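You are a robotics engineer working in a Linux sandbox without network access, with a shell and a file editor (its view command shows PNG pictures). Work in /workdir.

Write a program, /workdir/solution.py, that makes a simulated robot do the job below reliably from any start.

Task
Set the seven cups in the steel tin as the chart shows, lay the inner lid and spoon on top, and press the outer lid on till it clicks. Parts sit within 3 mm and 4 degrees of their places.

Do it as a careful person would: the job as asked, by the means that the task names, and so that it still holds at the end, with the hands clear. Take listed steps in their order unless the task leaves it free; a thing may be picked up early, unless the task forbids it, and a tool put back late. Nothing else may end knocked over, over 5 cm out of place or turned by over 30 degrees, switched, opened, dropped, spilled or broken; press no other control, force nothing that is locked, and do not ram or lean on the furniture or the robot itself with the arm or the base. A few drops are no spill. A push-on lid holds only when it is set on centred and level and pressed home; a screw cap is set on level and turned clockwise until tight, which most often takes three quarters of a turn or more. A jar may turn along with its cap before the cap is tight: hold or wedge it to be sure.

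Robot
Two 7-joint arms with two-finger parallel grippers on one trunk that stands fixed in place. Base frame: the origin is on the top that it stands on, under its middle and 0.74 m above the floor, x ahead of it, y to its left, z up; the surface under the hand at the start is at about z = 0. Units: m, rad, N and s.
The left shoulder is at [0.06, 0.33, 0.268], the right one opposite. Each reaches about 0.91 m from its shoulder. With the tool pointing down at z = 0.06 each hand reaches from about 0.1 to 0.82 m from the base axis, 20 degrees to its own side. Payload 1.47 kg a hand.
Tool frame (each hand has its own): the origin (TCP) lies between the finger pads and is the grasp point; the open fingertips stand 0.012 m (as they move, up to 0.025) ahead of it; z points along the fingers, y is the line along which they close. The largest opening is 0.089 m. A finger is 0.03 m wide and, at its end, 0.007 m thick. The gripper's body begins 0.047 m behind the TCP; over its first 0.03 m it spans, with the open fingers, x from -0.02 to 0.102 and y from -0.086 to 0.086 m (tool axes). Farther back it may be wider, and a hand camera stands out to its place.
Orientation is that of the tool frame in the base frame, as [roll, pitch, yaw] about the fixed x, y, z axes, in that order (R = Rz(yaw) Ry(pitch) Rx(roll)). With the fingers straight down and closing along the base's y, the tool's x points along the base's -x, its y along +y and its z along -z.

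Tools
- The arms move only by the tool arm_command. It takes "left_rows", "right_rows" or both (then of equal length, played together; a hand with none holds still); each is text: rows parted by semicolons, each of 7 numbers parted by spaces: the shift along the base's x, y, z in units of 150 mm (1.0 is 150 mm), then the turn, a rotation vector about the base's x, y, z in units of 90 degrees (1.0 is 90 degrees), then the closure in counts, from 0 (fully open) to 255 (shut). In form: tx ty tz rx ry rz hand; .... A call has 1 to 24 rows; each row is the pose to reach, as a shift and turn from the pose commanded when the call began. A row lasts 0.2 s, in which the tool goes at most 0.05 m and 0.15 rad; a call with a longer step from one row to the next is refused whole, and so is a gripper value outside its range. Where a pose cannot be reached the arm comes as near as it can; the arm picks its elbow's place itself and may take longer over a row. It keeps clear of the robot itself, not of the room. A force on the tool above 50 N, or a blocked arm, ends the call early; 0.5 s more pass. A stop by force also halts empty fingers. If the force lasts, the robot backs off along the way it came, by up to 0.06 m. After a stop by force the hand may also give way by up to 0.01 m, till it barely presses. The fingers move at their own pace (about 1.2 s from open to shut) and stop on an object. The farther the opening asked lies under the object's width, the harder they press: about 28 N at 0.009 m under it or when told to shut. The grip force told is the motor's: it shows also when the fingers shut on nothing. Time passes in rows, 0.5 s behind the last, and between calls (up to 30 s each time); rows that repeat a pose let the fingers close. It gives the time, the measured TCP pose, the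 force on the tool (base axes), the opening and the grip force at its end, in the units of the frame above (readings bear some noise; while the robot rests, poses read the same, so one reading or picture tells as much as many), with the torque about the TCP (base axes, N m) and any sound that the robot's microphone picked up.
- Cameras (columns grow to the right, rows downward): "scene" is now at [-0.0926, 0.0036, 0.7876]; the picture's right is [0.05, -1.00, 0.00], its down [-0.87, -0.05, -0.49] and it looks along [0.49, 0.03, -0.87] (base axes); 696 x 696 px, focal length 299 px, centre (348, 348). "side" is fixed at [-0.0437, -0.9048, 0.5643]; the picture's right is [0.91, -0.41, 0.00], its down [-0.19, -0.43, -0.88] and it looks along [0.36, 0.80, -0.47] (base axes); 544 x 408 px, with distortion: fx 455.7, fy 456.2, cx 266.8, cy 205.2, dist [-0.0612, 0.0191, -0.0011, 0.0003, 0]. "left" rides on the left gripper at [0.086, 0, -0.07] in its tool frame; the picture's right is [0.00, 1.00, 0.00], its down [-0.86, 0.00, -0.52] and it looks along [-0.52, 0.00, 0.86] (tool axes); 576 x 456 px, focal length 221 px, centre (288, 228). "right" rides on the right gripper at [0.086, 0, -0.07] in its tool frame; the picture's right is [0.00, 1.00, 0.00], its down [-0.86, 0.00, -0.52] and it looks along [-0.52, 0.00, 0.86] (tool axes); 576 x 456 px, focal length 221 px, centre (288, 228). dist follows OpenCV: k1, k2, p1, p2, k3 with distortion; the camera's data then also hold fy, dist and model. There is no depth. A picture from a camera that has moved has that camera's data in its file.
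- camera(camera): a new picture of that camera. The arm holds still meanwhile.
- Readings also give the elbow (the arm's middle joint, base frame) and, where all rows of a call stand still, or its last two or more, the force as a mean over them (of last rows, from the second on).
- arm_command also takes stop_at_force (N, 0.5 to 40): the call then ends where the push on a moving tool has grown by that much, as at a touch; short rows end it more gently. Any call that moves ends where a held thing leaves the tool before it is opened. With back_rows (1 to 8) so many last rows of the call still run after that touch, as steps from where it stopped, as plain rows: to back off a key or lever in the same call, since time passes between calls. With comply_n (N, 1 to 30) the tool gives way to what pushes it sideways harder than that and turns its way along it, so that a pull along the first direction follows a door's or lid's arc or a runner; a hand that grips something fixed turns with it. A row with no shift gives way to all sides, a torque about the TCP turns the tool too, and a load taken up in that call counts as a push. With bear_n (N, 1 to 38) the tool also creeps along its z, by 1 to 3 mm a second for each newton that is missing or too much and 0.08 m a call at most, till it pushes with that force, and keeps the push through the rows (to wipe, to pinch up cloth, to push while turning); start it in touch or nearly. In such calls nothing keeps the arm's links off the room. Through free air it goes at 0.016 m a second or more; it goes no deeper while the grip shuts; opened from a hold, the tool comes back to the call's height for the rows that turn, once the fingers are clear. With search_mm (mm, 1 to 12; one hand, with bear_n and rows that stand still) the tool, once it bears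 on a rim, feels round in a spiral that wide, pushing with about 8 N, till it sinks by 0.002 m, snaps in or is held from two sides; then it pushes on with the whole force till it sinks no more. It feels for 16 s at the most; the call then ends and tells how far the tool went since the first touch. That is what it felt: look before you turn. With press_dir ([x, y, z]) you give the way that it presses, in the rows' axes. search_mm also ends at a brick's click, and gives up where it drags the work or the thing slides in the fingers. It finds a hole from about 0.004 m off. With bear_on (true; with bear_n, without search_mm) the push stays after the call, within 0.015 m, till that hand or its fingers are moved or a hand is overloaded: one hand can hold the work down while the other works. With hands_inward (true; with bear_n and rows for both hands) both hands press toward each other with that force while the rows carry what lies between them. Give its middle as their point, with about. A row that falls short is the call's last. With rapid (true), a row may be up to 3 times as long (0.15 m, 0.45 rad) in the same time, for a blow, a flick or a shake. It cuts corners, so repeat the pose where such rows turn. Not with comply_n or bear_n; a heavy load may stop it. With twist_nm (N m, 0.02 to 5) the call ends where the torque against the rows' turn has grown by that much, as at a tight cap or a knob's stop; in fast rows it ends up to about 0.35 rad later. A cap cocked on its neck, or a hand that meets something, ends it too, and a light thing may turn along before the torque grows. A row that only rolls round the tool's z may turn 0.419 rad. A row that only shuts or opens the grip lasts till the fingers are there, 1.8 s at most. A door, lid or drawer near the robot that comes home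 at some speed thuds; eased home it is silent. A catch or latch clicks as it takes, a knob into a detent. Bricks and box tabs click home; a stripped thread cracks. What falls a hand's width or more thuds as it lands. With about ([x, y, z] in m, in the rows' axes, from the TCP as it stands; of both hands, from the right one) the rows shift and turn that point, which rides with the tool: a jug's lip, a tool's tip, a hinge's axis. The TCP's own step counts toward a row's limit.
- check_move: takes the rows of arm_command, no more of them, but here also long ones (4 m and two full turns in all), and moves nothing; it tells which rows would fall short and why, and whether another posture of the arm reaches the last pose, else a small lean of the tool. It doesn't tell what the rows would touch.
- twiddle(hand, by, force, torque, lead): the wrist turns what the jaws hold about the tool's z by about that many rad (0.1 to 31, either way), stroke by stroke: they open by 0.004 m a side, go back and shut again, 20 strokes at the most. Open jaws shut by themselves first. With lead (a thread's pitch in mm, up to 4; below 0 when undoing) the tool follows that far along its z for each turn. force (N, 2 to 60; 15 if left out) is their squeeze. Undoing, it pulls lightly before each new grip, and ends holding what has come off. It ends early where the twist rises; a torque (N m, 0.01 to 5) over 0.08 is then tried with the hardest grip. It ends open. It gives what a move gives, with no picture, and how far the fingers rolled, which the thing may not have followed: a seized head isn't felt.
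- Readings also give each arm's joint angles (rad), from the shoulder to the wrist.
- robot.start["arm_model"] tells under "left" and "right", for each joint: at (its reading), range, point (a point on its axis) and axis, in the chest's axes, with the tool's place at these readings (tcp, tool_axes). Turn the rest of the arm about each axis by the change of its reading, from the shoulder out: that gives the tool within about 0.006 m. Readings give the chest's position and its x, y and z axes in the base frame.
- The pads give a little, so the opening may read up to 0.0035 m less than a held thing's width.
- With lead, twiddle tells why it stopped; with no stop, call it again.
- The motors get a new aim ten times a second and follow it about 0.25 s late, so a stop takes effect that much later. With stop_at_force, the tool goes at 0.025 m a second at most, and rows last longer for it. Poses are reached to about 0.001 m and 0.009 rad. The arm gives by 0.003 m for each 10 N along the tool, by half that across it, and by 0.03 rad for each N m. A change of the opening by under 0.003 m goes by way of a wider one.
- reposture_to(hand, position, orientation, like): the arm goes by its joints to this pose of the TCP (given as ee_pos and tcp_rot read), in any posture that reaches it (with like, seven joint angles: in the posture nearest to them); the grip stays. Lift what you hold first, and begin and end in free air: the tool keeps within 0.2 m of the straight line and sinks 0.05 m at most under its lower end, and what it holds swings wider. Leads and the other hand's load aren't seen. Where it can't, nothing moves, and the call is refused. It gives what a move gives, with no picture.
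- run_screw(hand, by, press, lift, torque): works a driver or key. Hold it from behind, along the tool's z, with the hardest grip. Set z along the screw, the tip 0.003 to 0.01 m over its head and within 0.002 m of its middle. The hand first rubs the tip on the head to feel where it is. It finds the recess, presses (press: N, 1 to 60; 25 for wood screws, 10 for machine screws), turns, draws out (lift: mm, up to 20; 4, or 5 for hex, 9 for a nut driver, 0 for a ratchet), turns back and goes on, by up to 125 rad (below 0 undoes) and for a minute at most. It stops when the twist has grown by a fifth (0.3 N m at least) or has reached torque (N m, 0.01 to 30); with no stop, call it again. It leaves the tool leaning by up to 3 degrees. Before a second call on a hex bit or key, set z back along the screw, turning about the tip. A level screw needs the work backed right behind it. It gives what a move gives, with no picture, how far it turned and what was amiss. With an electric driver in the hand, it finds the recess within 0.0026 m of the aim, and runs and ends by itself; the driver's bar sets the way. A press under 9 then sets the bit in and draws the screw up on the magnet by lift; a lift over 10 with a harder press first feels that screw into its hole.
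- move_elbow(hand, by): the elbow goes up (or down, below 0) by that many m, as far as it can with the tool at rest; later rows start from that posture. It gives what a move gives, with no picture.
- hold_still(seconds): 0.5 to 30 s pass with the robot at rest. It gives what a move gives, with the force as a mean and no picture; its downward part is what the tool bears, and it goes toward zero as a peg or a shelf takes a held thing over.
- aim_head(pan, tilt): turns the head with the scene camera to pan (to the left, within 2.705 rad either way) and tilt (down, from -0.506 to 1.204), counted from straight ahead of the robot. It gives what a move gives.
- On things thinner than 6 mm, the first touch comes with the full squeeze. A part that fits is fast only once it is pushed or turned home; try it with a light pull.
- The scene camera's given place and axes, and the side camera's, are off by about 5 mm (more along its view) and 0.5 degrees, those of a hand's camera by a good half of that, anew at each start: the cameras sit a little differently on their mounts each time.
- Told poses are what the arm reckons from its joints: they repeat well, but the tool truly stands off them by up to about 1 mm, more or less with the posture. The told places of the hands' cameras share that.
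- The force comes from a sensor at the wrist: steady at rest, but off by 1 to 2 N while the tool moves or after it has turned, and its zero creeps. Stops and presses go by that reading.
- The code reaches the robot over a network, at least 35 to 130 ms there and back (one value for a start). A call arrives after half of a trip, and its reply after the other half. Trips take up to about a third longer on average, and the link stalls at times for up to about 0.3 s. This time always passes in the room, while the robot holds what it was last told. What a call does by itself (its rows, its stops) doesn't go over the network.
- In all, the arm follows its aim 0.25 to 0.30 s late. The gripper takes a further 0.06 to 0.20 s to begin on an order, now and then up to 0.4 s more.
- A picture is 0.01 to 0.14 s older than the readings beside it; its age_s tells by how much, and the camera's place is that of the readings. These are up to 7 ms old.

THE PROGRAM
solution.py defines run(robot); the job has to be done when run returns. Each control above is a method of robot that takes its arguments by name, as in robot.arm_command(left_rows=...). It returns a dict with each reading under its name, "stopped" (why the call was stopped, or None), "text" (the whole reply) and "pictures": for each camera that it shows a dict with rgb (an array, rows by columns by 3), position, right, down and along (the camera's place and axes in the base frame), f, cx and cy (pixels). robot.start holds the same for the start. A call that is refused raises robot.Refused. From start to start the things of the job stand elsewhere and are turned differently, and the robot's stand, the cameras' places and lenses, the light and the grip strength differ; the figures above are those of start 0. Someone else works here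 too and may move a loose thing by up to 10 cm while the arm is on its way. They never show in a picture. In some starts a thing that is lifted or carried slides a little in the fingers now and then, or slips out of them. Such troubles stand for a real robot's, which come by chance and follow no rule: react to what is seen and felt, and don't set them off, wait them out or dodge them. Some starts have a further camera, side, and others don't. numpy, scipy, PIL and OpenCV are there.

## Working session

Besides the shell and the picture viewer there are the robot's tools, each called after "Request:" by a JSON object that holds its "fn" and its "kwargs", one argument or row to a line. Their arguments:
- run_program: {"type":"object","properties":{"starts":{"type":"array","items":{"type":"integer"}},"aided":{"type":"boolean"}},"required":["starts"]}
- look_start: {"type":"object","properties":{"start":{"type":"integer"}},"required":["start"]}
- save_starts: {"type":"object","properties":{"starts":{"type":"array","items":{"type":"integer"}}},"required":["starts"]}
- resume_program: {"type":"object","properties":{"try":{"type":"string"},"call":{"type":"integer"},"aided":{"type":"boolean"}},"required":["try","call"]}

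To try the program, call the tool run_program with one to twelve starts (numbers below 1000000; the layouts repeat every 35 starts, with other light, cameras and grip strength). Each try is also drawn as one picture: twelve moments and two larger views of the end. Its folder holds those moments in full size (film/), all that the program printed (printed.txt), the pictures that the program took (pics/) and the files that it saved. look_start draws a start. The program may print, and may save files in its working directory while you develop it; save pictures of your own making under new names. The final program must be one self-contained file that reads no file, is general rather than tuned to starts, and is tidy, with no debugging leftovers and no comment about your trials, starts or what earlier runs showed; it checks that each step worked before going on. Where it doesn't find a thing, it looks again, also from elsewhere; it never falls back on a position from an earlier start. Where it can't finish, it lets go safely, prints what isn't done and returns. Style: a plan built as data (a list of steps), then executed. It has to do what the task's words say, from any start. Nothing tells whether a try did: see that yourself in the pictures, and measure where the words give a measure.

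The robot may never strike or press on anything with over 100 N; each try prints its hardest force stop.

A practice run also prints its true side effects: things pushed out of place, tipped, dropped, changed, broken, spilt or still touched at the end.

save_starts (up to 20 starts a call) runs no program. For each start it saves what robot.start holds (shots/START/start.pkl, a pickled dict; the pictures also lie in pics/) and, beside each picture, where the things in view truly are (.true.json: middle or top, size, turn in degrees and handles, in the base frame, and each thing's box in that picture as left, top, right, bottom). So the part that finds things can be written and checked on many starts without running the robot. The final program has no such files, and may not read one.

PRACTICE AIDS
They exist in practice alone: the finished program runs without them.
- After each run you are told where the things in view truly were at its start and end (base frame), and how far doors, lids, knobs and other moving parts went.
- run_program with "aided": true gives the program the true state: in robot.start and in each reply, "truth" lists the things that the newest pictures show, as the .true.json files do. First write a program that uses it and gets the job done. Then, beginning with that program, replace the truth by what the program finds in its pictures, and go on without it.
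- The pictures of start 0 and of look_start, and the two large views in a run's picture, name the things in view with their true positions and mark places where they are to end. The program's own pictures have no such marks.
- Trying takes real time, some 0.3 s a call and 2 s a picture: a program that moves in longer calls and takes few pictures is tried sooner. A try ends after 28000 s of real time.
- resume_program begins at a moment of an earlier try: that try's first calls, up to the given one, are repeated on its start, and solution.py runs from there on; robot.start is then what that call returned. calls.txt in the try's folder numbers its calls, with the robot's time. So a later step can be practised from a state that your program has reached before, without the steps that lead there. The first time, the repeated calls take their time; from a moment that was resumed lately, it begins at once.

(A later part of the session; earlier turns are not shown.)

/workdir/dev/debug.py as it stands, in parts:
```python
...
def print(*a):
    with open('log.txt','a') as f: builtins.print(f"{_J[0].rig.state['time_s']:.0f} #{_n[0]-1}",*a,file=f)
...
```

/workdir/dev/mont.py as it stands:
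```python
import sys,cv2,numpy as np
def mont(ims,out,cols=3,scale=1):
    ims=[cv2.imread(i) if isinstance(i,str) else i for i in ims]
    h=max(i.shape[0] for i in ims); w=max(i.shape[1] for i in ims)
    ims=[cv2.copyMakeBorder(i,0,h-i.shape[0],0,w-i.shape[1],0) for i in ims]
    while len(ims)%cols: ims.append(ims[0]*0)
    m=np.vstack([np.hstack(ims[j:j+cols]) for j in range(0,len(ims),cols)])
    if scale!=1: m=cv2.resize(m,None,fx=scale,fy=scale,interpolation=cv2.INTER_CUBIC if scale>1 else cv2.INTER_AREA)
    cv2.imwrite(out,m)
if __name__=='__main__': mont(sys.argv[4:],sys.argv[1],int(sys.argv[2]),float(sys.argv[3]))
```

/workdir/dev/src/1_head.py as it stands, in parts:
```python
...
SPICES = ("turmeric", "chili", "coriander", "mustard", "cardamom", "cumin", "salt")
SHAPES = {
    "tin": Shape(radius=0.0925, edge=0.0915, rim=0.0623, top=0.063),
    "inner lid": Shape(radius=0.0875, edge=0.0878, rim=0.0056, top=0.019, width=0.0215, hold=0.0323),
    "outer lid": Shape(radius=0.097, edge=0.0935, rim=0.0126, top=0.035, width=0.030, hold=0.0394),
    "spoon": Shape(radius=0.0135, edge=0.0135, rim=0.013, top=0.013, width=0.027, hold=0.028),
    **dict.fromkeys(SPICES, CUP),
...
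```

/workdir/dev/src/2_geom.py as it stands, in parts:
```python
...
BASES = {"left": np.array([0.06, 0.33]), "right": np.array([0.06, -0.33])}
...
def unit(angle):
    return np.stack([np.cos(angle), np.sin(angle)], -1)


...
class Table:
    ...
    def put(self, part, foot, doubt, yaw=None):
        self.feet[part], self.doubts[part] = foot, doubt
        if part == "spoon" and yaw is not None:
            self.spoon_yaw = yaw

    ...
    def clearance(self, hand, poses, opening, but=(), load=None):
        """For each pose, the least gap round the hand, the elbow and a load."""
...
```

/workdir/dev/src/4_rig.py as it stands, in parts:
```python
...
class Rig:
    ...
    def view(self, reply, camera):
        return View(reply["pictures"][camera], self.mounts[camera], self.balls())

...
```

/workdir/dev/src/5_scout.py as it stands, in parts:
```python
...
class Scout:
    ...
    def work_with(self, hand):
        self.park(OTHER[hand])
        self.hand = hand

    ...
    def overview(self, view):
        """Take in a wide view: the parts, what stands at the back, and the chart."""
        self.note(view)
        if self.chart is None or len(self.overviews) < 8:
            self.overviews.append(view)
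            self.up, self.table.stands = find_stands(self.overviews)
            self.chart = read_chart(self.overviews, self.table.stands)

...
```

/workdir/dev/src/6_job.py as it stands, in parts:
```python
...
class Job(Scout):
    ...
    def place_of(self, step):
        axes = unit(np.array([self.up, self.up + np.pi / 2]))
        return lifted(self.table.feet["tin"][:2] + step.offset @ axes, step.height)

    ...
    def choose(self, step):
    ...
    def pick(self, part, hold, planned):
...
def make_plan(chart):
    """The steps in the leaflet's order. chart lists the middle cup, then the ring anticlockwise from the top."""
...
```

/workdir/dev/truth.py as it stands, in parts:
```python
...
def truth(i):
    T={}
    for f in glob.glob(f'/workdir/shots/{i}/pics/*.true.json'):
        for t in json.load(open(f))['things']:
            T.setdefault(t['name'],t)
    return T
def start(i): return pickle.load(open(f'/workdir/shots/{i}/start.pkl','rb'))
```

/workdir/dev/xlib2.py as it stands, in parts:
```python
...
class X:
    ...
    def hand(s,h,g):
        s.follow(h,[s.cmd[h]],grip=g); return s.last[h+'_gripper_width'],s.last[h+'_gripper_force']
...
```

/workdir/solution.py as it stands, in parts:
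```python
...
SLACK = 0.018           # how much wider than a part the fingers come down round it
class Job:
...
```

```bash
cd /workdir/dev; cat src/4_rig.py src/5_scout.py
```

```text
# ---------------------------------------------------------------- the robot

class Rig:
    """The arms and cameras, commanded in poses."""

    def __init__(self, robot):
        self.robot = robot
        self.state = robot.start
        self.opening = dict.fromkeys(BASES, WIDE_OPEN)
        self.mounts = dict.fromkeys(("scene", *BASES), np.zeros(6))

    def call(self, control, **arguments):
        try:
            self.state = control(**arguments)
        except self.robot.Refused as refusal:
            raise Blocked(str(refusal)) from None

    def frame(self, hand):
        axes = Rotation.from_euler("xyz", self.state[f"{hand}_tcp_rot"]).as_matrix()
        return np.array(self.state[f"{hand}_ee_pos"]), axes

    def pose(self, hand):
        position, axes = self.frame(hand)
        return np.r_[position, np.arctan2(axes[0, 1], -axes[1, 1]), np.arcsin(-axes[2, 0])]

    def width(self, hand):
        return self.state[f"{hand}_gripper_width"]

    def rows(self, hand, path):
        position, axes = self.frame(hand)
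        turns = Rotation.from_matrix(tool_axes(path) @ axes.T).as_rotvec()
        for k in range(1, len(turns)):
            if np.linalg.norm(turns[k] - turns[k - 1]) > np.pi:
                turns[k] *= 1 - 2 * np.pi / np.linalg.norm(turns[k])
        closure = round(255 * (1 - self.opening[hand] / WIDE_OPEN))
        rows = np.c_[(path[:, :3] - position) / 0.15, turns / (np.pi / 2)]
        text = "; ".join(" ".join(f"{v:.5f}" for v in row) + f" {closure}" for row in rows)
        return {f"{hand}_rows": text}

    def can_follow(self, hand, path, then=None):
        rows = path[np.unique(np.linspace(0, len(path) - 1, 22).round().astype(int))]
        if then is not None:
            rows = np.vstack([rows, then, path[-1]])
        try:
            return "fall short" not in self.robot.check_move(**self.rows(hand, rows))["text"]
        except self.robot.Refused:
            return False

    def command(self, hand, path, **options):
        """Play the path; give the reason if it was stopped."""
        for first in range(0, len(path), 24):
            self.call(self.robot.arm_command, **self.rows(hand, path[first:first + 24]), **options)
            if self.state["stopped"] or self.miss(hand, path[:first + 24][-1]) > 0.02:
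                break
        return self.state["stopped"]

    def miss(self, hand, pose):
        return np.linalg.norm(self.pose(hand)[:3] - pose[:3])

    def follow(self, hand, path):
        stopped = self.command(hand, path)
        if not stopped and 0.005 < self.miss(hand, path[-1]) < 0.02:
            stopped = self.command(hand, line(self.pose(hand), path[-1], 0.01))
        if stopped:
            raise Setback(stopped)
        if self.miss(hand, path[-1]) > 0.005:
            raise Blocked(f"the {hand} hand fell short")

    def move(self, hand, goal, pace=0.025):
        self.follow(hand, line(self.pose(hand), goal, pace))

    def feel(self, hand, goal):
        """Go slowly towards the goal; tell whether a touch ended the move."""
        return bool(self.command(hand, line(self.pose(hand), goal, 0.003), stop_at_force=3))

    def stay(self, hand, rows=1, **options):
        still = f"0 0 0 0 0 0 {round(255 * (1 - self.opening[hand] / WIDE_OPEN))}"
        self.call(self.robot.arm_command, **{f"{hand}_rows": "; ".join([still] * rows)}, **options)

    def set_opening(self, hand, opening):
        self.opening[hand] = opening
        self.stay(hand)

    def untwist(self, hand, pose):
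        """Go to a nearby pose by the joints, into the easy posture."""
        orientation = Rotation.from_matrix(tool_axes(pose)).as_euler("xyz")
        self.call(self.robot.reposture_to, hand=hand, position=pose[:3].tolist(),
                  orientation=orientation.tolist(), like=easy_posture(hand, pose).tolist())

    def balls(self):
        """Middles and radii of balls that cover the robot, to tell what it hides from a camera."""
        links = [((0, 0, 0.03), (0, 0, 0.1), 0.05), ((0.035, 0, 0.12), (-0.09, 0, 0.3), 0.035)]
        hands = []
        for hand, base in BASES.items():
            position, axes = self.frame(hand)
            joints = [lifted(base, SHOULDER_Z), self.state[f"{hand}_elbow"], position - HAND * axes[:, 2]]
            plugs = lifted(base - (0.085, 0), 0.03)
            links += [(lifted(base, 0.03), plugs, 0.03), (lifted(base, 0.04), joints[0], 0.055),
                      (*joints[:2], 0.07), (*joints[1:], 0.07)]
            hands.append(hand_at(self.pose(hand), self.width(hand)))
        arms = [(np.linspace(a, b, 12), np.full(12, radius)) for a, b, radius in links]
        return [np.concatenate(parts) for parts in zip(*arms, *hands)]

    def view(self, reply, camera):
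        return View(reply["pictures"][camera], self.mounts[camera], self.balls())

    def look(self, camera):
        self.call(self.robot.hold_still, seconds=0.5)
        return self.view(self.robot.camera(camera=camera), camera)


# ---------------------------------------------------------------- getting about and looking

PARKING = {"left": ((0.36, 1.2, 0.22), (0.3, 1.9, 0.22), (0.26, 0, 0.36), (0.26, -0.35, 0.36)),
           "right": ((0.34, -2.0, 0.22), (0.3, -1.2, 0.22), (0.26, 0, 0.36), (0.26, 0.35, 0.36))}
LOOKOUTS = [(hand, (reach, bearing * (1 if hand == "right" else -1), 0.25, roll, 0))
            for reach, roll in ((0.3, 0), (0.45, 0), (0.3, 1.6)) for hand in ("right", "left")
            for bearing in (-0.5, 0.3, 1.1, 1.8, -1.3)]
INNER_DISC = Shape(radius=0.0875, edge=0.0845, rim=0.003, top=0.019)    # what shows of the inner lid in the tin


class Scout:
    """Moves the hands through free air and keeps track of what stands where."""

    def __init__(self, robot):
        self.rig = Rig(robot)
        self.table = Table()
        self.hand = "right"     # the working hand
        self.parked = set()
        self.load = None
        self.packed = []        # the parts that are in their places
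        self.up = 0.0           # direction in the tin that is up on the chart
        self.chart = None
        self.overviews = []

    def route(self, hand, goal, then=None):
        """A clear way to the goal that the arm can follow (and on to then), or None."""
        opening = self.rig.opening[hand] or self.rig.width(hand)
        paths = self.table.clear_paths(hand, self.rig.pose(hand), goal, opening, self.load)
        return next((path for path in islice(paths, 3) if self.rig.can_follow(hand, path, then)), None)

    def travel(self, hand, goal):
        path = self.route(hand, goal)
        if path is None:
            raise Blocked(f"no clear way for the {hand} hand")
        self.parked.discard(hand)
        self.rig.follow(hand, path)

    def visit(self, hand, polar):
        """Go to this polar pose if there is ample room; tell whether the hand is there."""
        goal = from_polar(hand, polar)
        try:
            if self.table.clearance(hand, goal, WIDE_OPEN) > 0.025:
                self.travel(hand, goal)
                return True
        except Blocked:
            pass
        return False

    def park(self, hand):
        if hand in self.parked:
            return
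        if not any(self.visit(hand, (*place, 0, 0)) for place in PARKING[hand]):
            raise Setback(f"no room to park the {hand} hand")
        self.rig.untwist(hand, self.rig.pose(hand))
        self.parked.add(hand)

    def work_with(self, hand):
        self.park(OTHER[hand])
        self.hand = hand

    def rise(self, z):
        pose = self.rig.pose(self.hand)
        if pose[2] < z:
            self.rig.move(self.hand, at_height(pose, z), 0.015)

    def note(self, view):
        """Take in where the loose parts stand in this view, and which have gone."""
        table = self.table
        loose = set(SHAPES) - set(self.packed) - {self.load and self.load.part}
        for part in loose & set(table.feet):
            shape, foot = SHAPES[part], table.feet[part]
            if view.doubt(foot) < shape.edge and view.shows_mat_at(foot + (0, 0, shape.rim), shape.edge):
                del table.feet[part]
        for sighting in find_parts(view):
            part, foot, doubt = sighting.part, sighting.foot, view.doubt(sighting.foot)
            if part in loose and not table.taken(part, foot):
                loose.remove(part)
                if (part not in table.feet or doubt < table.doubts[part]
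                        or np.linalg.norm(foot - table.feet[part]) > 2 * doubt):
                    table.put(part, foot, doubt, sighting.yaw)

    def measure(self, view, part):
        """Make the part's place exact from a near view. It is forgotten if it does not show there."""
        foot, yaw, shows = self.table.feet.pop(part, None), None, False
        if foot is not None and part == "spoon":
            foot, yaw, share = fit_spoon(view, foot, self.table.spoon_yaw, height_known=True)
            shows = share > 0.7
        elif foot is not None:
            shape = INNER_DISC if part == "inner lid" and foot[2] > 0 else SHAPES[part]
            rim = find_rim(view, part, foot + (0, 0, shape.rim), shape.edge, 0.009, 0.001)
            foot = rim.middle - (0, 0, shape.rim)
            shows = rim.share > 0.4 and (part not in SPICES or cup_spice(view, rim.middle) == part)
        if not shows:
            raise Setback(f"the {part} does not show where it should")
        self.table.put(part, foot, 0.001, yaw)

    def overview(self, view):
        """Take in a wide view: the parts, what stands at the back, and the chart."""
        self.note(view)
        if self.chart is None or len(self.overviews) < 8:
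            self.overviews.append(view)
            self.up, self.table.stands = find_stands(self.overviews)
            self.chart = read_chart(self.overviews, self.table.stands)

    def search(self, found):
        """Look from ever other places till found() holds; tell whether it does."""
        for hand, polar in LOOKOUTS:
            if found():
                return True
            self.work_with(hand)
            if self.visit(hand, polar):
                self.overview(self.rig.look(hand))
                self.overview(self.rig.look("scene"))
        return found()

    def draw_in(self):
        """Bring both hands up and back, and the arms into their easy postures."""
        for hand in BASES:
            polar = to_polar(hand, self.rig.pose(hand))
            polar[[0, 2]] = min(polar[0], 0.32), 0.3
            self.rig.move(hand, from_polar(hand, polar))
        for hand in BASES:
            bearing = to_polar(hand, self.rig.pose(hand))[1]
            self.rig.untwist(hand, from_polar(hand, [0.3, bearing, 0.3, 0, 0]))

    def calibrate(self, hand):
        """Find how the hand's camera sits, by turning the hand above the tin; tell whether that worked."""
        tin = SHAPES["tin"]
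        self.work_with(hand)
        reach, bearing, *_ = to_polar(hand, np.r_[self.table.feet["tin"], 0, 0])
        views = [self.rig.look(hand) for roll in (-2.1, -0.7, 0.7, 2.1)
                 if self.visit(hand, (np.clip(reach, 0.235, 0.68), bearing, HOVER_Z + 0.01, roll, 0))]
        for view in views:
            self.note(view)
        if len(views) < 2 or "tin" not in self.table.feet:
            return False
        middle = self.table.feet["tin"][:2]
        for reach, stretch in ((0.016, 0.005), (0.004, 0.002)):
            rims = [find_rim(view, "tin", lifted(middle, tin.rim), tin.edge, reach, stretch) for view in views]
            mount, middle, misfit = fit_mount(views, rims)
        if min(rim.share for rim in rims) < 0.5 or misfit > 0.4:
            return False
        self.rig.mounts[hand] = mount
        self.table.put("tin", lifted(middle, 0), 0.001)
        return True

    def survey(self):
        """Find all the parts, read the chart and calibrate the hands' cameras."""
        self.overviews = [self.rig.view(self.rig.robot.start, camera) for camera in BASES]
        self.overview(self.rig.view(self.rig.robot.start, "scene"))
        self.draw_in()
        self.overview(self.rig.look("scene"))
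        for hand in BASES:
            self.park(hand)
            self.overview(self.rig.look(hand))
        self.overview(self.rig.look("scene"))
        for hand in BASES:
            if not any(self.search(lambda: "tin" in self.table.feet) and self.calibrate(hand) for _ in range(3)):
                raise Setback(f"the {hand} camera could not be checked against the tin")
        self.overview(self.rig.look("scene"))
        if not self.search(lambda: self.chart and len(self.table.feet) == len(SHAPES)):
            missing = set(SHAPES) - set(self.table.feet) or ["chart"]
            raise Setback("not found: " + ", ".join(missing))
```

```bash
cd /workdir/dev; cat src/6_job.py; cat debug.py
```

```text
# ---------------------------------------------------------------- the job

ALL_YAWS = np.radians(np.arange(0, 360, 7.5))
LEANS = (0, 0.15, -0.15, 0.3, -0.3, 0.45, -0.45, 0.6, -0.6, 0.75)
SPOON_TURNS = np.array([0, 0.25, -0.25, 0.5, -0.5])
SLACK = 0.018           # how much wider than a part the fingers come down round it
TIGHT_SLACK = 0.007     # the same inside the tin
TRIES = 7               # for each step


def opening_for(part, foot):
    return SHAPES[part].width + (TIGHT_SLACK if foot[2] > 0 else SLACK)


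class Job(Scout):
    """Carries the parts to their places."""

    def __init__(self, robot):
        super().__init__(robot)
        self.blocked = Counter()    # (hand, part, lean) -> how often that went wrong
        self.done = []              # the steps that are done

    # -- choosing hand and grip

    def place_of(self, step):
        axes = unit(np.array([self.up, self.up + np.pi / 2]))
        return lifted(self.table.feet["tin"][:2] + step.offset @ axes, step.height)

    def holds(self, hand, part, foot, hold, yaws, lean, extra=0.0):
        """(cost, pose) of the ways to hold the part at that place, the best first."""
        poses = grip_poses(part, foot, hold, yaws, lean)
        approach = np.stack([at_height(poses, z) for z in np.linspace(poses[0, 2], HOVER_Z, 6)])
        opening = opening_for(part, foot)
        gap = self.table.clearance(hand, approach, opening, [part, *self.packed]).min(0)
        points, radii = hand_at(poses, opening)
        other_arm = (np.linalg.norm(points[..., :2] - BASES[OTHER[hand]], axis=-1) - radii).min(-1)
        reach, _, _, roll, _ = to_polar(hand, poses).T
        usable = in_reach(hand, approach).all(0) & (gap > 0.002) & (np.abs(roll) < 2.65)
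        cost = (extra + self.blocked[hand, part, lean] + abs(lean) + reach + 0.02 * roll**4
                + 40 * np.clip(0.15 - other_arm, 0, None)
                + 60 * np.clip(0.02 - gap, 0, None) + 400 * np.clip(0.008 - gap, 0, None))
        return [(cost[k], poses[k]) for k in np.argsort(cost) if usable[k]]

    def final_moves(self, step):
        """Moves that end in the part's place; picks is empty where it has to be fetched first."""
        part, foot, place = step.part, self.table.feet[step.part], self.place_of(step)
        if part == "spoon":     # its handle stays on the camera's side of the fingers
            yaws = [([self.table.spoon_yaw + turn], [self.up - np.pi / 2 + turn], 2 * abs(turn)) for turn in SPOON_TURNS]
        elif any(step.offset):  # the fingers close along the ring
            along_ring = self.up + np.arctan2(*step.offset[::-1]) + np.array([0, np.pi])
            yaws = [(along_ring if foot[2] > 0 else ALL_YAWS, along_ring, 0)]
        else:
            yaws = [(ALL_YAWS, ALL_YAWS, 0)]
        for hand, lean, (pick_yaws, put_yaws, extra) in product(BASES, LEANS[:3], yaws):
            puts = self.holds(hand, part, place, step.hold, put_yaws, lean,
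                              extra + 15 * abs(lean) + 0.3 * (hand != self.hand))
            if puts:
                yield Move(hand, step.hold, self.holds(hand, part, foot, step.hold, pick_yaws, lean), puts)

    def relay_moves(self, part, finals):
        """Moves to free spots from which a final move can go on, with a leaning hand if need be."""
        hold, foot = SHAPES[part].hold, self.table.feet[part]
        free = self.table.free_spots(part, foot)
        yaws = [(ALL_YAWS, ALL_YAWS[::3])]
        if part == "spoon":
            yaws = [(self.table.spoon_yaw + flip + SPOON_TURNS, self.up - np.pi / 2 + flip + SPOON_TURNS)
                    for flip in (0, np.pi)]
        for hand, lean, (pick_yaws, put_yaws) in product(BASES, LEANS, yaws):
            picks = self.holds(hand, part, foot, hold, pick_yaws, lean)
            for last in BASES if picks else ():
                near = (spot for spot in free if max(np.linalg.norm(spot[:2] - BASES[arm]) for arm in (hand, last)) < 0.62)
                for spot in islice(near, 0, 9, 4):
                    puts = self.holds(hand, part, spot, hold, put_yaws, lean)
                    yield from (Move(hand, hold, picks, puts, spot, Move(last, final.hold, [], final.puts))
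                                for final in finals if puts and final.hand == last)

    def moves(self, step):
        """All moves for a step, the safest first."""
        finals = list(self.final_moves(step))
        direct = sorted((move for move in finals if move.picks), key=lambda move: move.cost)
        yield from (move for move in direct if move.cost < 2.2)
        yield from sorted([*direct, *self.relay_moves(step.part, finals)], key=lambda move: move.cost)

    def reachable(self, hand, ways):
        """Whether the arm can come to one of these poses; ways is cut down till that is its first."""
        self.work_with(hand)
        while ways and self.route(hand, at_height(ways[0][1], HOVER_Z), ways[0][1]) is None:
            ways[:] = [way for way in ways if abs(wrap(way[1][3] - ways[0][1][3])) > 0.35]
        return bool(ways)

    def choose(self, step):
        for move in self.moves(step):
            needs = [(move.then.hand, move.then.puts)] if move.then else []
            needs += [(move.hand, move.puts), (move.hand, move.picks)]
            if all(ways for _, ways in needs) and all(self.reachable(*need) for need in needs):
                ends = [at_height(ways[0][1], CARRY_Z + move.hold) for ways in (move.picks, move.puts)]
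                carries = self.table.clear_paths(move.hand, *ends, SHAPES[step.part].width, Load(step.part, move.hold))
                if next(carries, None) is not None:
                    return move
        raise Setback(f"no hand can take the {step.part} to its place")

    # -- handling

    def grip_at(self, part, hold, planned, turn):
        """The planned grip, moved to where the part is now known to stand."""
        foot = self.table.feet[part]
        yaw = self.table.spoon_yaw - turn if part == "spoon" else planned[3]
        ways = self.holds(self.hand, part, foot, hold, [yaw], planned[4])
        if not ways or np.linalg.norm((ways[0][1] - planned)[:2]) > 0.03 or abs(wrap(yaw - planned[3])) > 0.35:
            raise Setback(f"the {part} needs another grip where it stands")
        return ways[0][1]

    def pick(self, part, hold, planned):
        hand, rig, shape = self.hand, self.rig, SHAPES[part]
        rig.opening[hand] = opening_for(part, self.table.feet[part])
        turn = self.table.spoon_yaw - planned[3]
        self.travel(hand, at_height(planned, HOVER_Z))
        view = rig.look(hand)
        self.note(view)
        self.measure(view, part)
        grip = self.grip_at(part, hold, planned, turn)
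        above = min(self.table.feet[part][2] + shape.top + 0.04, HOVER_Z - 0.02)
        rig.move(hand, at_height(grip, above + 0.02), 0.02)
        rig.move(hand, at_height(grip, above), 0.01)
        self.measure(rig.look(hand), part)
        if rig.feel(hand, self.grip_at(part, hold, grip, turn)):
            raise Blocked(f"the fingers met something beside the {part}")
        rig.set_opening(hand, 0)
        if abs(rig.width(hand) - shape.width) > 0.004:
            raise Setback(f"the fingers did not close on the {part}")
        position, axes = rig.frame(hand)
        self.load = Load(part, hold, (self.table.feet[part] - position) @ axes * (1, 0, 1), turn)
        if abs(planned[4]) < 0.2:
            self.held(rig.look(hand), self.table.feet[part][2])
        rig.move(hand, rig.pose(hand) + [0, 0, 0.01, 0, 0], 0.005)
        self.rise(CARRY_Z + hold)
        self.check_grip()

    def check_grip(self):
        if self.rig.width(self.hand) < SHAPES[self.load.part].width - 0.008:
            raise Setback(f"the {self.load.part} has slipped out")

    def held(self, view, height=None):
        """Foot and yaw of the load, which may have slid; height is that of its foot if it stands."""
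        self.check_grip()
        load, shape = self.load, SHAPES[self.load.part]
        (position, axes), hand_yaw = self.rig.frame(self.hand), self.rig.pose(self.hand)[3]
        guess, yaw = position + axes @ load.grasp, hand_yaw + load.turn
        if height is not None:
            guess[2] = height
        if load.part == "spoon":
            foot, yaw, share = fit_spoon(view, guess, yaw, height is not None)
        else:
            stretch = 0.1 * shape.edge if height is None else 0.001
            rim = find_rim(view, load.part, guess + (0, 0, shape.rim), shape.edge, 0.011, stretch)
            foot, share = rim.middle - (0, 0, shape.rim), rim.share
            nearer = (view.position - rim.middle) * (1 - shape.edge / rim.radius)
            if height is None and (np.linalg.norm(foot - guess) > 0.0007 or np.linalg.norm(nearer) > 0.003):
                foot += nearer
        if share < 0.5:
            raise Setback(f"the {load.part} sits askew in the fingers")
        load.grasp, load.turn = (foot - position) @ axes, yaw - hand_yaw
        return foot, yaw

    def release(self, foot):
        part, pose = self.load.part, self.rig.pose(self.hand)
        if not self.rig.state.get("heard"):
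            self.rig.move(self.hand, pose + [0, 0, 0.001, 0, 0])
        self.rig.set_opening(self.hand, SHAPES[part].width + TIGHT_SLACK)
        self.table.put(part, foot, 0.02, pose[3] + self.load.turn)
        self.load = None
        self.rise(HOVER_Z)

    def set_down(self, pose, spot):
        """Stand the load on the table."""
        hand, rig, part = self.hand, self.rig, self.load.part
        self.travel(hand, at_height(pose, CARRY_Z + self.load.hold))
        rig.move(hand, at_height(pose, pose[2] + 0.05))
        self.check_grip()
        rig.feel(hand, pose - [0, 0, 0.015, 0, 0])
        self.check_grip()
        self.release(spot)
        self.note(rig.look(hand))

    def aim(self, step, lean):
        """The pose at the present height that has the load right over its place, and the load's height."""
        view = self.rig.look(self.hand)
        foot, yaw = self.held(view)
        if "lid" not in step.part:
            self.measure(view, "tin")
        pose = self.rig.pose(self.hand)
        pose[:2] += (self.place_of(step) - foot)[:2]
        if step.part == "spoon":
            pose[3] += wrap(self.up - np.pi / 2 - yaw)
        pose[4] = lean
        return pose, foot[2]

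    def lower(self, step, pose):
        """Bring the load to its place and down till it touches."""
        hand, rig = self.hand, self.rig
        self.travel(hand, at_height(pose, CARRY_Z + step.hold))
        for _ in range(4):
            pose, height = self.aim(step, pose[4])
            miss = np.linalg.norm(pose[:2] - rig.pose(hand)[:2])
            rig.move(hand, pose)
            if miss < 0.003:
                break
        entry = SHAPES["tin"].top + 0.004 if "lid" in step.part else 0.048
        for _ in range(3):
            if rig.feel(hand, at_height(pose, pose[2] - height + entry)):
                break
            pose, height = self.aim(step, pose[4])
            rig.move(hand, pose - [0, 0, 0.002, 0, 0])
            touched = rig.feel(hand, at_height(pose, pose[2] - height + step.height - 0.008))
            self.check_grip()
            gap = rig.pose(hand)[2] - (pose[2] - height) - step.height
            if touched and -0.005 < gap < (0.013 if step.hold == BRIM_HOLD else 0.004):
                return
            self.rise(pose[2] - height + entry + 0.005)
        raise Setback(f"the {step.part} did not go down into its place")

    def press_home(self):
        for options in ({}, {"search_mm": 4}):
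            self.rig.stay(self.hand, rows=8, bear_n=30, **options)
            if self.rig.state.get("heard"):
                return
        raise Setback("the outer lid did not click")

    def in_place(self, step):
        """Whether the part, as last measured, lies well enough in its place."""
        foot, place = self.table.feet[step.part], self.place_of(step)
        if step.part == "spoon":
            turn = wrap(self.table.spoon_yaw - self.up + np.pi / 2)
            if abs(turn) > 0.045 or np.linalg.norm(foot - place + lifted(0.0225 * turn * unit(self.up), 0)) > 0.002:
                return False
        hemmed_in = step.hold == BRIM_HOLD or "lid" in step.part
        return np.linalg.norm(foot - place) < (0.005 if hemmed_in else 0.0022)

    def carry(self, step):
        """Take the part to its place or, where that takes two moves, to a spot on the way."""
        move = self.choose(step)
        (_, pick), (_, put) = move.picks[0], move.puts[0]
        if move.spot is None and "lid" in step.part:    # the lid will hide the tin
            self.travel(self.hand, at_height(put, HOVER_Z))
            self.measure(self.rig.look(self.hand), "tin")
        try:
            self.pick(step.part, move.hold, pick)
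            if move.spot is not None:
                return self.set_down(put, move.spot)
            if "tin" not in self.table.feet:
                raise Setback("the tin has gone")
            self.lower(step, put)
        except Blocked:
            self.blocked[move.hand, step.part, pick[4]] += 1
            raise
        if step.part == "outer lid":
            self.press_home()
            self.packed.append(step.part)
        self.release(self.place_of(step))
        view = self.rig.look(self.hand)
        if step.part != "outer lid":
            self.measure(view, "tin")
        self.measure(view, step.part)

    # -- setbacks

    def let_go(self):
        """Get the hand up and empty; what it holds is stood on the table."""
        hand, rig, load = self.hand, self.rig, self.load
        if load and rig.width(hand) > SHAPES[load.part].width - 0.008 and rig.opening[hand] == 0:
            self.rise(CARRY_Z + load.hold)
            pose = rig.pose(hand)
            for spot in [*self.table.free_spots(load.part, pose)[:24:3], self.table.feet[load.part]]:
                ways = self.holds(hand, load.part, spot, load.hold, ALL_YAWS, pose[4])
                if self.reachable(hand, ways):
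                    return self.set_down(ways[0][1], spot)
            raise Setback(f"nowhere to stand the {load.part}")
        if load:
            del self.table.feet[load.part]
            self.load = None
        if rig.opening[hand] == 0:
            rig.set_opening(hand, min(rig.width(hand) + TIGHT_SLACK, WIDE_OPEN))
        self.rise(HOVER_Z)

    def look_in_tin(self, step):
        """Look whether the part has come to lie in the tin."""
        for hand, roll in product((self.hand, OTHER[self.hand]), (0, 1.5)):
            reach, bearing, *_ = to_polar(hand, np.r_[self.table.feet["tin"], 0, 0])
            self.work_with(hand)
            if step.part in self.table.feet or not self.visit(hand, (max(reach, 0.235), bearing, HOVER_Z, roll, 0)):
                continue
            view = self.rig.look(hand)
            for sighting in find_in_tin(view, step.part, self.table.feet["tin"], step.height):
                self.table.put(step.part, sighting.foot, 0.01, sighting.yaw)
                with suppress(Setback):
                    return self.measure(view, step.part)

    def recover(self, step):
        """Empty the hand, and find the part and the tin again."""
        feet = self.table.feet
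        self.let_go()
        self.note(self.rig.look(self.hand))
        self.note(self.rig.look("scene"))
        if step.part not in feet and self.search(lambda: "tin" in feet):
            self.look_in_tin(step)
        self.search(lambda: step.part in feet and "tin" in feet)

    def pack(self, step):
        """Do one step, trying again after setbacks; tell whether the part is in its place."""
        feet, upset = self.table.feet, False
        for _ in range(TRIES):
            try:
                if upset or not {step.part, "tin"} <= set(feet):
                    self.recover(step)
                    upset = False
                if not {step.part, "tin"} <= set(feet):
                    return False
                for done in self.done:
                    feet[done.part] = self.place_of(done)
                if step.part == "outer lid" or not self.in_place(step):
                    self.carry(step)
                if self.in_place(step):
                    self.packed.append(step.part)
                    self.done.append(step)
                    return True
            except Setback as setback:
                print(f"{step.part}: {setback}")
                upset = True
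            if step.part in self.packed:
                return True
        return False


def make_plan(chart):
    """The steps in the leaflet's order. chart lists the middle cup, then the ring anticlockwise from the top."""
    plan = [Step(chart[0], (0, 0), 0.004, CUP.hold)]
    for k in (0, 2, 4, 1, 3, 5):
        plan.append(Step(chart[1 + k], tuple(RING * unit(k * np.pi / 3)), 0.004, BRIM_HOLD if k % 2 else CUP.hold))
    return plan + [Step("inner lid", (0, 0), 0.040, SHAPES["inner lid"].hold),
                   Step("spoon", (-0.0495, 0.0225), 0.043, SHAPES["spoon"].hold),
                   Step("outer lid", (0, 0), 0.053, SHAPES["outer lid"].hold)]


def run(robot):
    job = Job(robot)
    try:
        job.survey()
    except Setback as setback:
        print(f"Nothing is packed: {setback}")
        return
    plan = make_plan(job.chart)
    while plan and job.pack(plan[0]):
        plan.pop(0)
    with suppress(Setback):
        job.let_go()
        job.park(job.hand)
    if plan:
        print("Not done:", ", ".join(step.part for step in plan))


# ======== development only ========
import pickle, time, inspect, builtins, traceback
np.set_printoptions(precision=1, suppress=True, linewidth=170)
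NAMES={'steel spice tin':'tin','inner lid':'inner lid','outer lid':'outer lid','brass spoon':'spoon','mustard seed cup':'mustard',**{s+' cup':s for s in SPICES}}
_n=[0]; _J=[None]; _last={}
def print(*a):
    with open('log.txt','a') as f: builtins.print(f"{_J[0].rig.state['time_s']:.0f} #{_n[0]-1}",*a,file=f)
def _foot(t):
    f=np.array([*t['centre'][:2],t['foot_top_z'][0]])
    if t['name']=='brass spoon': f[:2]-=0.0225*unit(np.radians(t['yaw']))
    return f
_init=Job.__init__
def _i(self,robot): _init(self,robot); _J[0]=self
Job.__init__=_i
_view=Rig.view
def _v(self,reply,camera):
    v=_view(self,reply,camera); J=_J[0]
    r=dict(pictures={camera:dict(reply['pictures'][camera])},truth=reply.get('truth',[]),state={k:x for k,x in self.state.items() if k not in('pictures','text','truth')},
           load=J.load and (J.load.part,J.load.hold),where=inspect.stack()[2].function,packed=list(J.packed),up=J.up,mount=self.mounts[camera],feet=dict(J.table.feet))
    r['pictures'][camera]['jpg']=cv2.imencode('.jpg',r['pictures'][camera].pop('rgb'),[1,97,cv2.IMWRITE_JPEG_SAMPLING_FACTOR,cv2.IMWRITE_JPEG_SAMPLING_FACTOR_444])[1]
    pickle.dump(r,open(f"shot_{_n[0]:03d}.pkl",'wb')); _n[0]+=1
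    v.T={NAMES[t['name']]:t for t in r['truth'] if t['name'] in NAMES}
    for p,t in v.T.items():
        f=_foot(t)
        if not(J.load and J.load.part==p) and p in _last and (np.linalg.norm(f-_last[p])>.004 or t['tilt']>2): print('MOVED',p,_last[p]*1000,f*1000,t['tilt'])
        _last[p]=f
    if J.load: _last.pop(J.load.part,None)
    return v
Rig.view=_v
_fr=find_rim; _rim=[None]
def find_rim(*a): _rim[0]=_fr(*a); return _rim[0]
_fs=fit_spoon
def fit_spoon(*a,**k): r=_fs(*a,**k); _rim[0]=Rim(None,0,r[2],None); return r
_fm=fit_mount
def fit_mount(views,rims): r=_fm(views,rims); print('mount',r[0]*1000,round(r[2],2),[round(float(x.share),2) for x in rims]); return r
_measure=Scout.measure
def _m(self,view,part):
    try: _measure(self,view,part)
    finally: print('  measure',part,'share',_rim[0] and round(float(_rim[0].share),2),'err',(self.table.feet[part]-_foot(view.T[part]))*1000 if part in view.T and part in self.table.feet else None)
Scout.measure=_m
_held=Job.held
def _h(self,view,height=None):
    g=self.load.grasp.copy(); r=None; p=self.load.part
    try: r=_held(self,view,height); return r
    finally:
        d=(self.load.grasp-g)*1000
        print('  held',p,'share',round(float(_rim[0].share),2),'change',d,'SLID' if height is None and np.linalg.norm(d)>2 else '','err',((r[0]-_foot(view.T[p]))*1000,view.T[p]['tilt']) if p in view.T and r else None)
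Job.held=_h
_choose=Job.choose
def _c(self,step):
    m=_choose(self,step); print('move',step.part,m.hand,'cost',round(m.cost,1),'lean',m.picks[0][1][4],'RELAY' if m.then else ''); return m
Job.choose=_c
_feel=Rig.feel
def _f(self,hand,goal):
    t=_feel(self,hand,goal)
    if t: print('  touch at',round((self.pose(hand)[2]-goal[2])*1000-8,1),str(self.state['stopped'])[:50])
    return t
Rig.feel=_f
_ip=Job.in_place
def _p(self,step):
    ok=_ip(self,step); f=self.table.feet[step.part]
    if f[2]>0: print('result',step.part,'OK' if ok else 'OFF',(f-self.place_of(step))[:2]*1000,'true',((_last[step.part]-_last['tin']-self.place_of(step)+self.table.feet['tin'])[:2]*1000) if step.part in _last and 'tin' in _last else None)
    return ok
Job.in_place=_p
_cf=Rig.can_follow
def _can(self,hand,path,then=None):
    ok=_cf(self,hand,path,then)
    if not ok: print('      no',hand,to_polar(hand,path[-1])*100)
    return ok
Rig.can_follow=_can
_sv=Scout.survey
def _s(self):
    try: _sv(self)
    finally: print('survey',self.chart,round(np.degrees(self.up),1),{p:round(float(np.linalg.norm(f-_last[p]))*1000) for p,f in self.table.feet.items() if p in _last},set(SHAPES)-set(self.table.feet))
Scout.survey=_s
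_run=run
def run(robot):
    t=time.time()
    try: _run(robot)
    except Exception: print(traceback.format_exc()[-1500:]); builtins.print('EXC')
    print('real',round(time.time()-t))
```

```bash
cd /workdir/dev; cp ../solution.py aided_solution_backup.py; cat lib.py py truth.py plan_test.py; cat src/*.py debug.py > /tmp/sol.py; cd /tmp && python3 -c "import sol; print('ok')"; python3 -m pyflakes /tmp/sol.py 2>&1 | head
```

```text
import glob
exec(''.join(open(f).read() for f in sorted(glob.glob('/workdir/dev/src/*.py'))))
from data import *
from mont import mont
np.set_printoptions(precision=2, suppress=True, linewidth=190)
def mounts(S):
    M={'scene':np.zeros(6)}
    for cam in BASES:
        C=[r for r in S if r['cam']==cam and r['where'] in('calibrate','<listcomp>')]
        g=C[0]['T']['tin']['foot']+[0,0,SHAPES['tin'].rim]; m=np.zeros(6); 
        for reach,stretch in((.014,.005),(.004,.002)):
            V=[View(r['pic'],m,balls(r['state'])) for r in C]; rims=[find_rim(v,'tin',g,SHAPES['tin'].edge,reach,stretch) for v in V]
            m,foot=fit_mount(V,rims); g=foot+[0,0,SHAPES['tin'].rim]
        M[cam]=m; M[cam,'tin']=foot-C[0]['T']['tin']['foot']; M[cam,'share']=[r.share for r in rims]
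    return M
def load(run,n):
    return next(r for r in shots(run) if r['n']==n)
MM=pickle.load(open('/workdir/dev/mounts.pkl','rb'))
def view_of(run,r): return View(r['pic'],MM.get((run,r['cam']),np.zeros(6)),balls(r['state']))
def crop(v,px,c,half,scale,label=''):
    x,y=np.clip(np.round(c).astype(int),half,np.array(v.rgb.shape[1::-1])-half)-half
    im=cv2.resize(v.picture['rgb'][y:y+2*half,x:x+2*half,::-1],None,fx=scale,fy=scale,interpolation=cv2.INTER_CUBIC)
    for p in px: cv2.circle(im,tuple(np.round((p-[x,y]+.5)*scale-.5).astype(int).tolist()),1,(255,0,255),-1)
    cv2.putText(im,label,(5,16),0,.55,(0,255,255),2); return im

def balls(state):
    g=Rig.__new__(Rig); g.state=state; return g.balls()
def overlay(v):
    im=v.picture['rgb'][...,::-1].astype('f4'); im[v.open<.5]=im[v.open<.5]*.6+(0,0,90); im[v.mat>.5]=im[v.mat>.5]*.7+(0,70,0); return im.clip(0,255).astype('u1')
#!/bin/bash
ulimit -v 3000000; export OPENBLAS_NUM_THREADS=1 OMP_NUM_THREADS=1 MALLOC_ARENA_MAX=2; exec timeout 500 python "$@"
import json,glob,pickle
def truth(i):
    T={}
    for f in glob.glob(f'/workdir/shots/{i}/pics/*.true.json'):
        for t in json.load(open(f))['things']:
            T.setdefault(t['name'],t)
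    return T
def start(i): return pickle.load(open(f'/workdir/shots/{i}/start.pkl','rb'))
import sys; sys.path.insert(0,'/workdir/dev'); sys.path.insert(0,'/workdir')
from truth import *
from solution import *
import solution as S, time
class R:
    Refused=Exception
for i in map(int,sys.argv[1:]) if sys.argv[1:] else range(35):
    r=R(); r.start=dict(start(i)); T=truth(i); r.start['truth']=list(T.values())
    j=Job(r); 
    if 'spice chart' not in T: r.start['truth'].append(dict(name='spice chart',centre=[.61,T['leaflet']['centre'][1]-.4,0],size=[.27,.193],yaw=-90))
    j.find_stands({'truth':[]})
    for t in T.values():
        n=NAMES.get(t['name'])
        if n: j.table.feet[n]=S._foot(t)
        if n=='spoon': j.table.spoon_yaw=np.radians(t['yaw'])
    j.work_with=lambda h: setattr(j,'hand',h); j.reachable=lambda h,holds: not j.work_with(h)
    out=f'{i:2d} '; t0=time.time()
    for st in make_plan(*j.chart):
        for k in range(3):
            try: m=j.choose(st); pick,put,spot=m.picks[0][1],m.puts[0][1],m.spot
            except Setback as e: out+=f' {st.part}:FAIL'; break
            g=j.table.clearance(j.hand,pick,SHAPES[st.part].width+SLACK,[st.part])
            out+=f" {st.part[:4]}:{j.hand[0]}"+(f"{pick[4]:+.2f}" if pick[4] else '')+(f'({g*1000:.0f})' if g<.012 else '')+('>' if spot is not None else '')
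            if spot is None: j.table.feet[st.part]=j.place_of(st); j.packed.append(st.part); break
            j.table.feet[st.part]=spot
            if st.part=='spoon': j.table.spoon_yaw+=put[3]-pick[3]
        if st.part=='spoon': j.table.spoon_yaw=j.up-np.pi/2
    print(out,f'{time.time()-t0:.1f}s')
ok
python3.13: No module named pyflakes
```

```bash
cd /workdir/dev; cat data.py; cat > plan_test.py <<'EOF'
from lib import *
from truth import *
import sys,time
NAMES={'steel spice tin':'tin','inner lid':'inner lid','outer lid':'outer lid','brass spoon':'spoon','mustard seed cup':'mustard',**{s+' cup':s for s in SPICES}}
def _foot(t):
    f=np.array([*t['centre'][:2],t['foot_top_z'][0]])
    if t['name']=='brass spoon': f[:2]-=0.0225*unit(np.radians(t['yaw']))
    return f
class R:
    Refused=Exception
for i in map(int,sys.argv[1:]) if sys.argv[1:] else range(35):
    r=R(); r.start=dict(start(i)); T=truth(i)
    j=Job(r)
    j.overviews=[j.rig.view(r.start,c) for c in BASES]
    j.overview(j.rig.view(r.start,'scene'))
    seen=len(j.table.feet)
    for t in T.values():
        n=NAMES.get(t['name'])
        if n: j.table.put(n,_foot(t),0.001,np.radians(t['yaw']))
    j.work_with=lambda h: setattr(j,'hand',h); j.reachable=lambda h,holds: not j.work_with(h)
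    out=f'{i:2d} seen{seen} {"C" if j.chart else "-"} '; t0=time.time()
    for st in make_plan(j.chart or list(SPICES)):
        if st.part not in j.table.feet: out+=f' {st.part}:unknown'; continue
        for k in range(3):
            try: m=j.choose(st); pick,put,spot=m.picks[0][1],m.puts[0][1],m.spot
            except Setback as e: out+=f' {st.part}:FAIL'; break
            g=j.table.clearance(j.hand,pick,SHAPES[st.part].width+SLACK,[st.part])
            out+=f" {st.part[:4]}:{j.hand[0]}"+(f"{pick[4]:+.2f}" if pick[4] else '')+(f'({g*1000:.0f})' if g<.012 else '')+('>' if spot is not None else '')
            if spot is None: j.table.feet[st.part]=j.place_of(st); j.packed.append(st.part); break
            j.table.feet[st.part]=spot
            if st.part=='spoon': j.table.spoon_yaw+=put[3]-pick[3]
        if st.part=='spoon': j.table.spoon_yaw=j.up-np.pi/2
    print(out,f'{time.time()-t0:.1f}s',flush=True)
EOF
./py plan_test.py
```

```text
import cv2,glob,pickle,numpy as np
NAMES={'steel spice tin':'tin','inner lid':'inner lid','outer lid':'outer lid','brass spoon':'spoon','mustard seed cup':'mustard',**{s+' cup':s for s in ("turmeric", "chili", "coriander", "cardamom", "cumin", "salt")}}
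RUNS=['012_start15','014_start2','014_start19','014_start28','014_start33','014_start8','014_start5']
def shots(run):
    for f in sorted(glob.glob(f'/workdir/runs/{run}/shot_*.pkl')):
        r=pickle.load(open(f,'rb')); r['n']=int(f[-7:-4]); r['cam'],r['pic']=list(r['pictures'].items())[0]
        if 'jpg' in r['pic']: r['pic']['rgb']=cv2.imdecode(r['pic']['jpg'],1)
        r['T']={}
        for t in r.get('truth',[]):
            n=NAMES.get(t['name'],t['name']); ft=np.array([*t['centre'][:2],t['foot_top_z'][0]])
            if n=='spoon': a=np.radians(t['yaw']); ft[:2]-=0.0225*np.array([np.cos(a),np.sin(a)])
            r['T'][n]=dict(t,foot=ft)
        yield r
def proj(p,P):
    d=np.asarray(P)-p['position']; z=d@np.array(p['along'])
    return np.stack([p['cx']+p['f']*(d@np.array(p['right']))/z,p['cy']+p['f']*(d@np.array(p['down']))/z],-1)
 0 seen9 C  turm:r chil:r cumi:r must:r salt:r+0.45(4)> salt:r card:l cori:r inne:l spoo:l oute:r 3.3s
 1 seen11 C  turm:l chil:l cumi:r must:r salt:r+0.45> salt:r card:r cori:r+0.15> cori:r inne:l spoo:l oute:l 4.2s
 2 seen8 C  turm:r chil:r+0.15> chil:r cumi:r must:r+0.15 salt:r card:r cori:r+0.45> cori:r inne:l spoo:l(9)> spoo:l oute:l 2.9s
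 3 seen9 C  turm:r chil:r+0.30> chil:r cumi:r must:r salt:r card:r cori:r+0.45> cori:r inne:l spoo:l(11) oute:l+0.15> oute:l 4.9s
 4 seen10 -  turm:l chil:r must:r+0.30> must:r cumi:r cori:r card:r salt:l inne:l spoo:l oute:r 3.3s
 5 seen9 C  turm:r chil:r cumi:r must:r+0.30> must:r salt:r+0.30> salt:r card:r cori:r inne:l spoo:l oute:l 2.8s
 6 seen5 C  turm:r chil:r cumi:r must:r> must:l salt:r card:r+0.15> card:l cori:r+0.45> cori:r inne:r spoo:l oute:r 3.4s
 7 seen10 C  turm:r chil:r cumi:r must:r salt:r card:r+0.45> card:r cori:r+0.30> cori:r inne:l spoo:l oute:r 2.7s
 8 seen8 -  turm:r chil:r+0.30> chil:r must:r cumi:r cori:r(11) card:l(11) salt:l inne:l spoo:l-0.15(5) oute:l 1.7s
 9 seen8 -  turm:r chil:r+0.15> chil:r must:r cumi:r cori:r+0.45> cori:r card:r+0.30> card:r salt:r inne:l spoo:l oute:r 4.0s
10 seen10 C  turm:r chil:r+0.15> chil:r cumi:r must:r salt:r card:r cori:r+0.30> cori:r inne:l spoo:r oute:l 3.3s
11 seen10 C  turm:r chil:r+0.45> chil:r cumi:r must:r salt:r+0.30> salt:r card:r cori:l inne:l spoo:l oute:r 3.7s
12 seen10 C  turm:r chil:r cumi:r must:r salt:r card:l cori:l inne:l spoo:l(6) oute:r 3.9s
13 seen11 -  turm:r chil:r must:r cumi:r+0.45> cumi:r cori:l card:l salt:r inne:l spoo:l oute:l 3.7s
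14 seen5 C  turm:r chil:r+0.30> chil:r cumi:r must:r> must:l salt:r card:r+0.15 cori:r inne:r spoo:l oute:r 3.2s
15 seen10 -  turm:r chil:r must:r cumi:l cori:r+0.60> cori:r card:r salt:r inne:l spoo:l oute:r 3.1s
16 seen11 -  turm:r+0.45> turm:r chil:r must:r cumi:r cori:r card:r salt:r inne:l spoo:l(11) oute:r 3.4s
17 seen10 C  turm:r chil:r cumi:l must:l salt:l card:l cori:l inne:l spoo:l oute:l 2.8s
18 seen11 -  turm:r chil:r must:r+0.30> must:r cumi:r cori:r card:l salt:l inne:l spoo:l> spoo:r oute:l 4.5s
19 seen11 C  turm:r chil:l+0.30> chil:l cumi:r+0.45> cumi:r must:r salt:l(7) card:r-0.45> card:r cori:r inne:l spoo:l oute:l 5.5s
20 seen11 -  turm:r chil:r must:r+0.30> must:r cumi:r cori:l card:r salt:r inne:l spoo:l oute:l 3.2s
21 seen11 C  turm:r chil:r cumi:r+0.45(8)> cumi:r must:r salt:r+0.45> salt:r card:r cori:r inne:l spoo:l oute:l 4.2s
22 seen10 -  turm:r chil:r must:r+0.45> must:r cumi:l cori:l card:r salt:r+0.15 inne:l+0.15 spoo:l oute:l 2.3s
23 seen9 -  turm:l chil:l must:l cumi:l cori:l card:r salt:l inne:l spoo:l oute:r 3.6s
24 seen11 -  turm:r chil:r+0.30> chil:r must:r cumi:r cori:r+0.30> cori:r card:r salt:r inne:l spoo:l(11) oute:l 3.4s
25 seen10 -  turm:r chil:r must:r cumi:r+0.45> cumi:r cori:l card:r+0.45> card:r salt:r inne:l spoo:l oute:l 3.4s
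26 seen9 -  turm:r chil:r must:r+0.15> must:r cumi:r cori:r card:l salt:r inne:l spoo:l oute:r 3.3s
27 seen10 C  turm:r chil:r cumi:r must:r salt:r card:r+0.30> card:r cori:r inne:l spoo:l oute:l 3.2s
28 seen8 C  turm:l chil:r cumi:r+0.15> cumi:r must:r+0.30> must:l salt:r card:r> card:l cori:r> cori:l inne:l spoo:l(5) oute:l 4.0s
29 seen11 -  turm:r+0.30> turm:r chil:r must:r cumi:r cori:r card:r+0.45> card:r salt:r inne:l spoo:l oute:r 3.8s
30 seen10 -  turm:r+0.30> turm:r chil:l must:l cumi:r cori:r card:r+0.45> card:r salt:r inne:l+0.15 spoo:l oute:l 3.5s
31 seen8 C  turm:r chil:r cumi:r must:r+0.15> must:r salt:r+0.30> salt:r card:r+0.15> card:r cori:l inne:l+0.15 spoon:FAIL oute:l 2.3s
32 seen11 -  turm:r chil:r must:l cumi:r+0.30> cumi:r cori:r+0.15> cori:r card:r salt:r+0.15> salt:r inne:l spoo:r(10)> spoo:l oute:l 4.7s
33 seen10 C  turm:r chil:r cumi:r must:l salt:l card:r+0.45> card:r cori:l+0.15(12)> cori:r inne:l spoo:l(10) oute:r 2.9s
34 seen6 C  turm:r chil:r cumi:r must:r salt:r+0.30> salt:r card:r+0.30> card:r cori:r inne:l spoo:l(5) oute:l 2.0s
```

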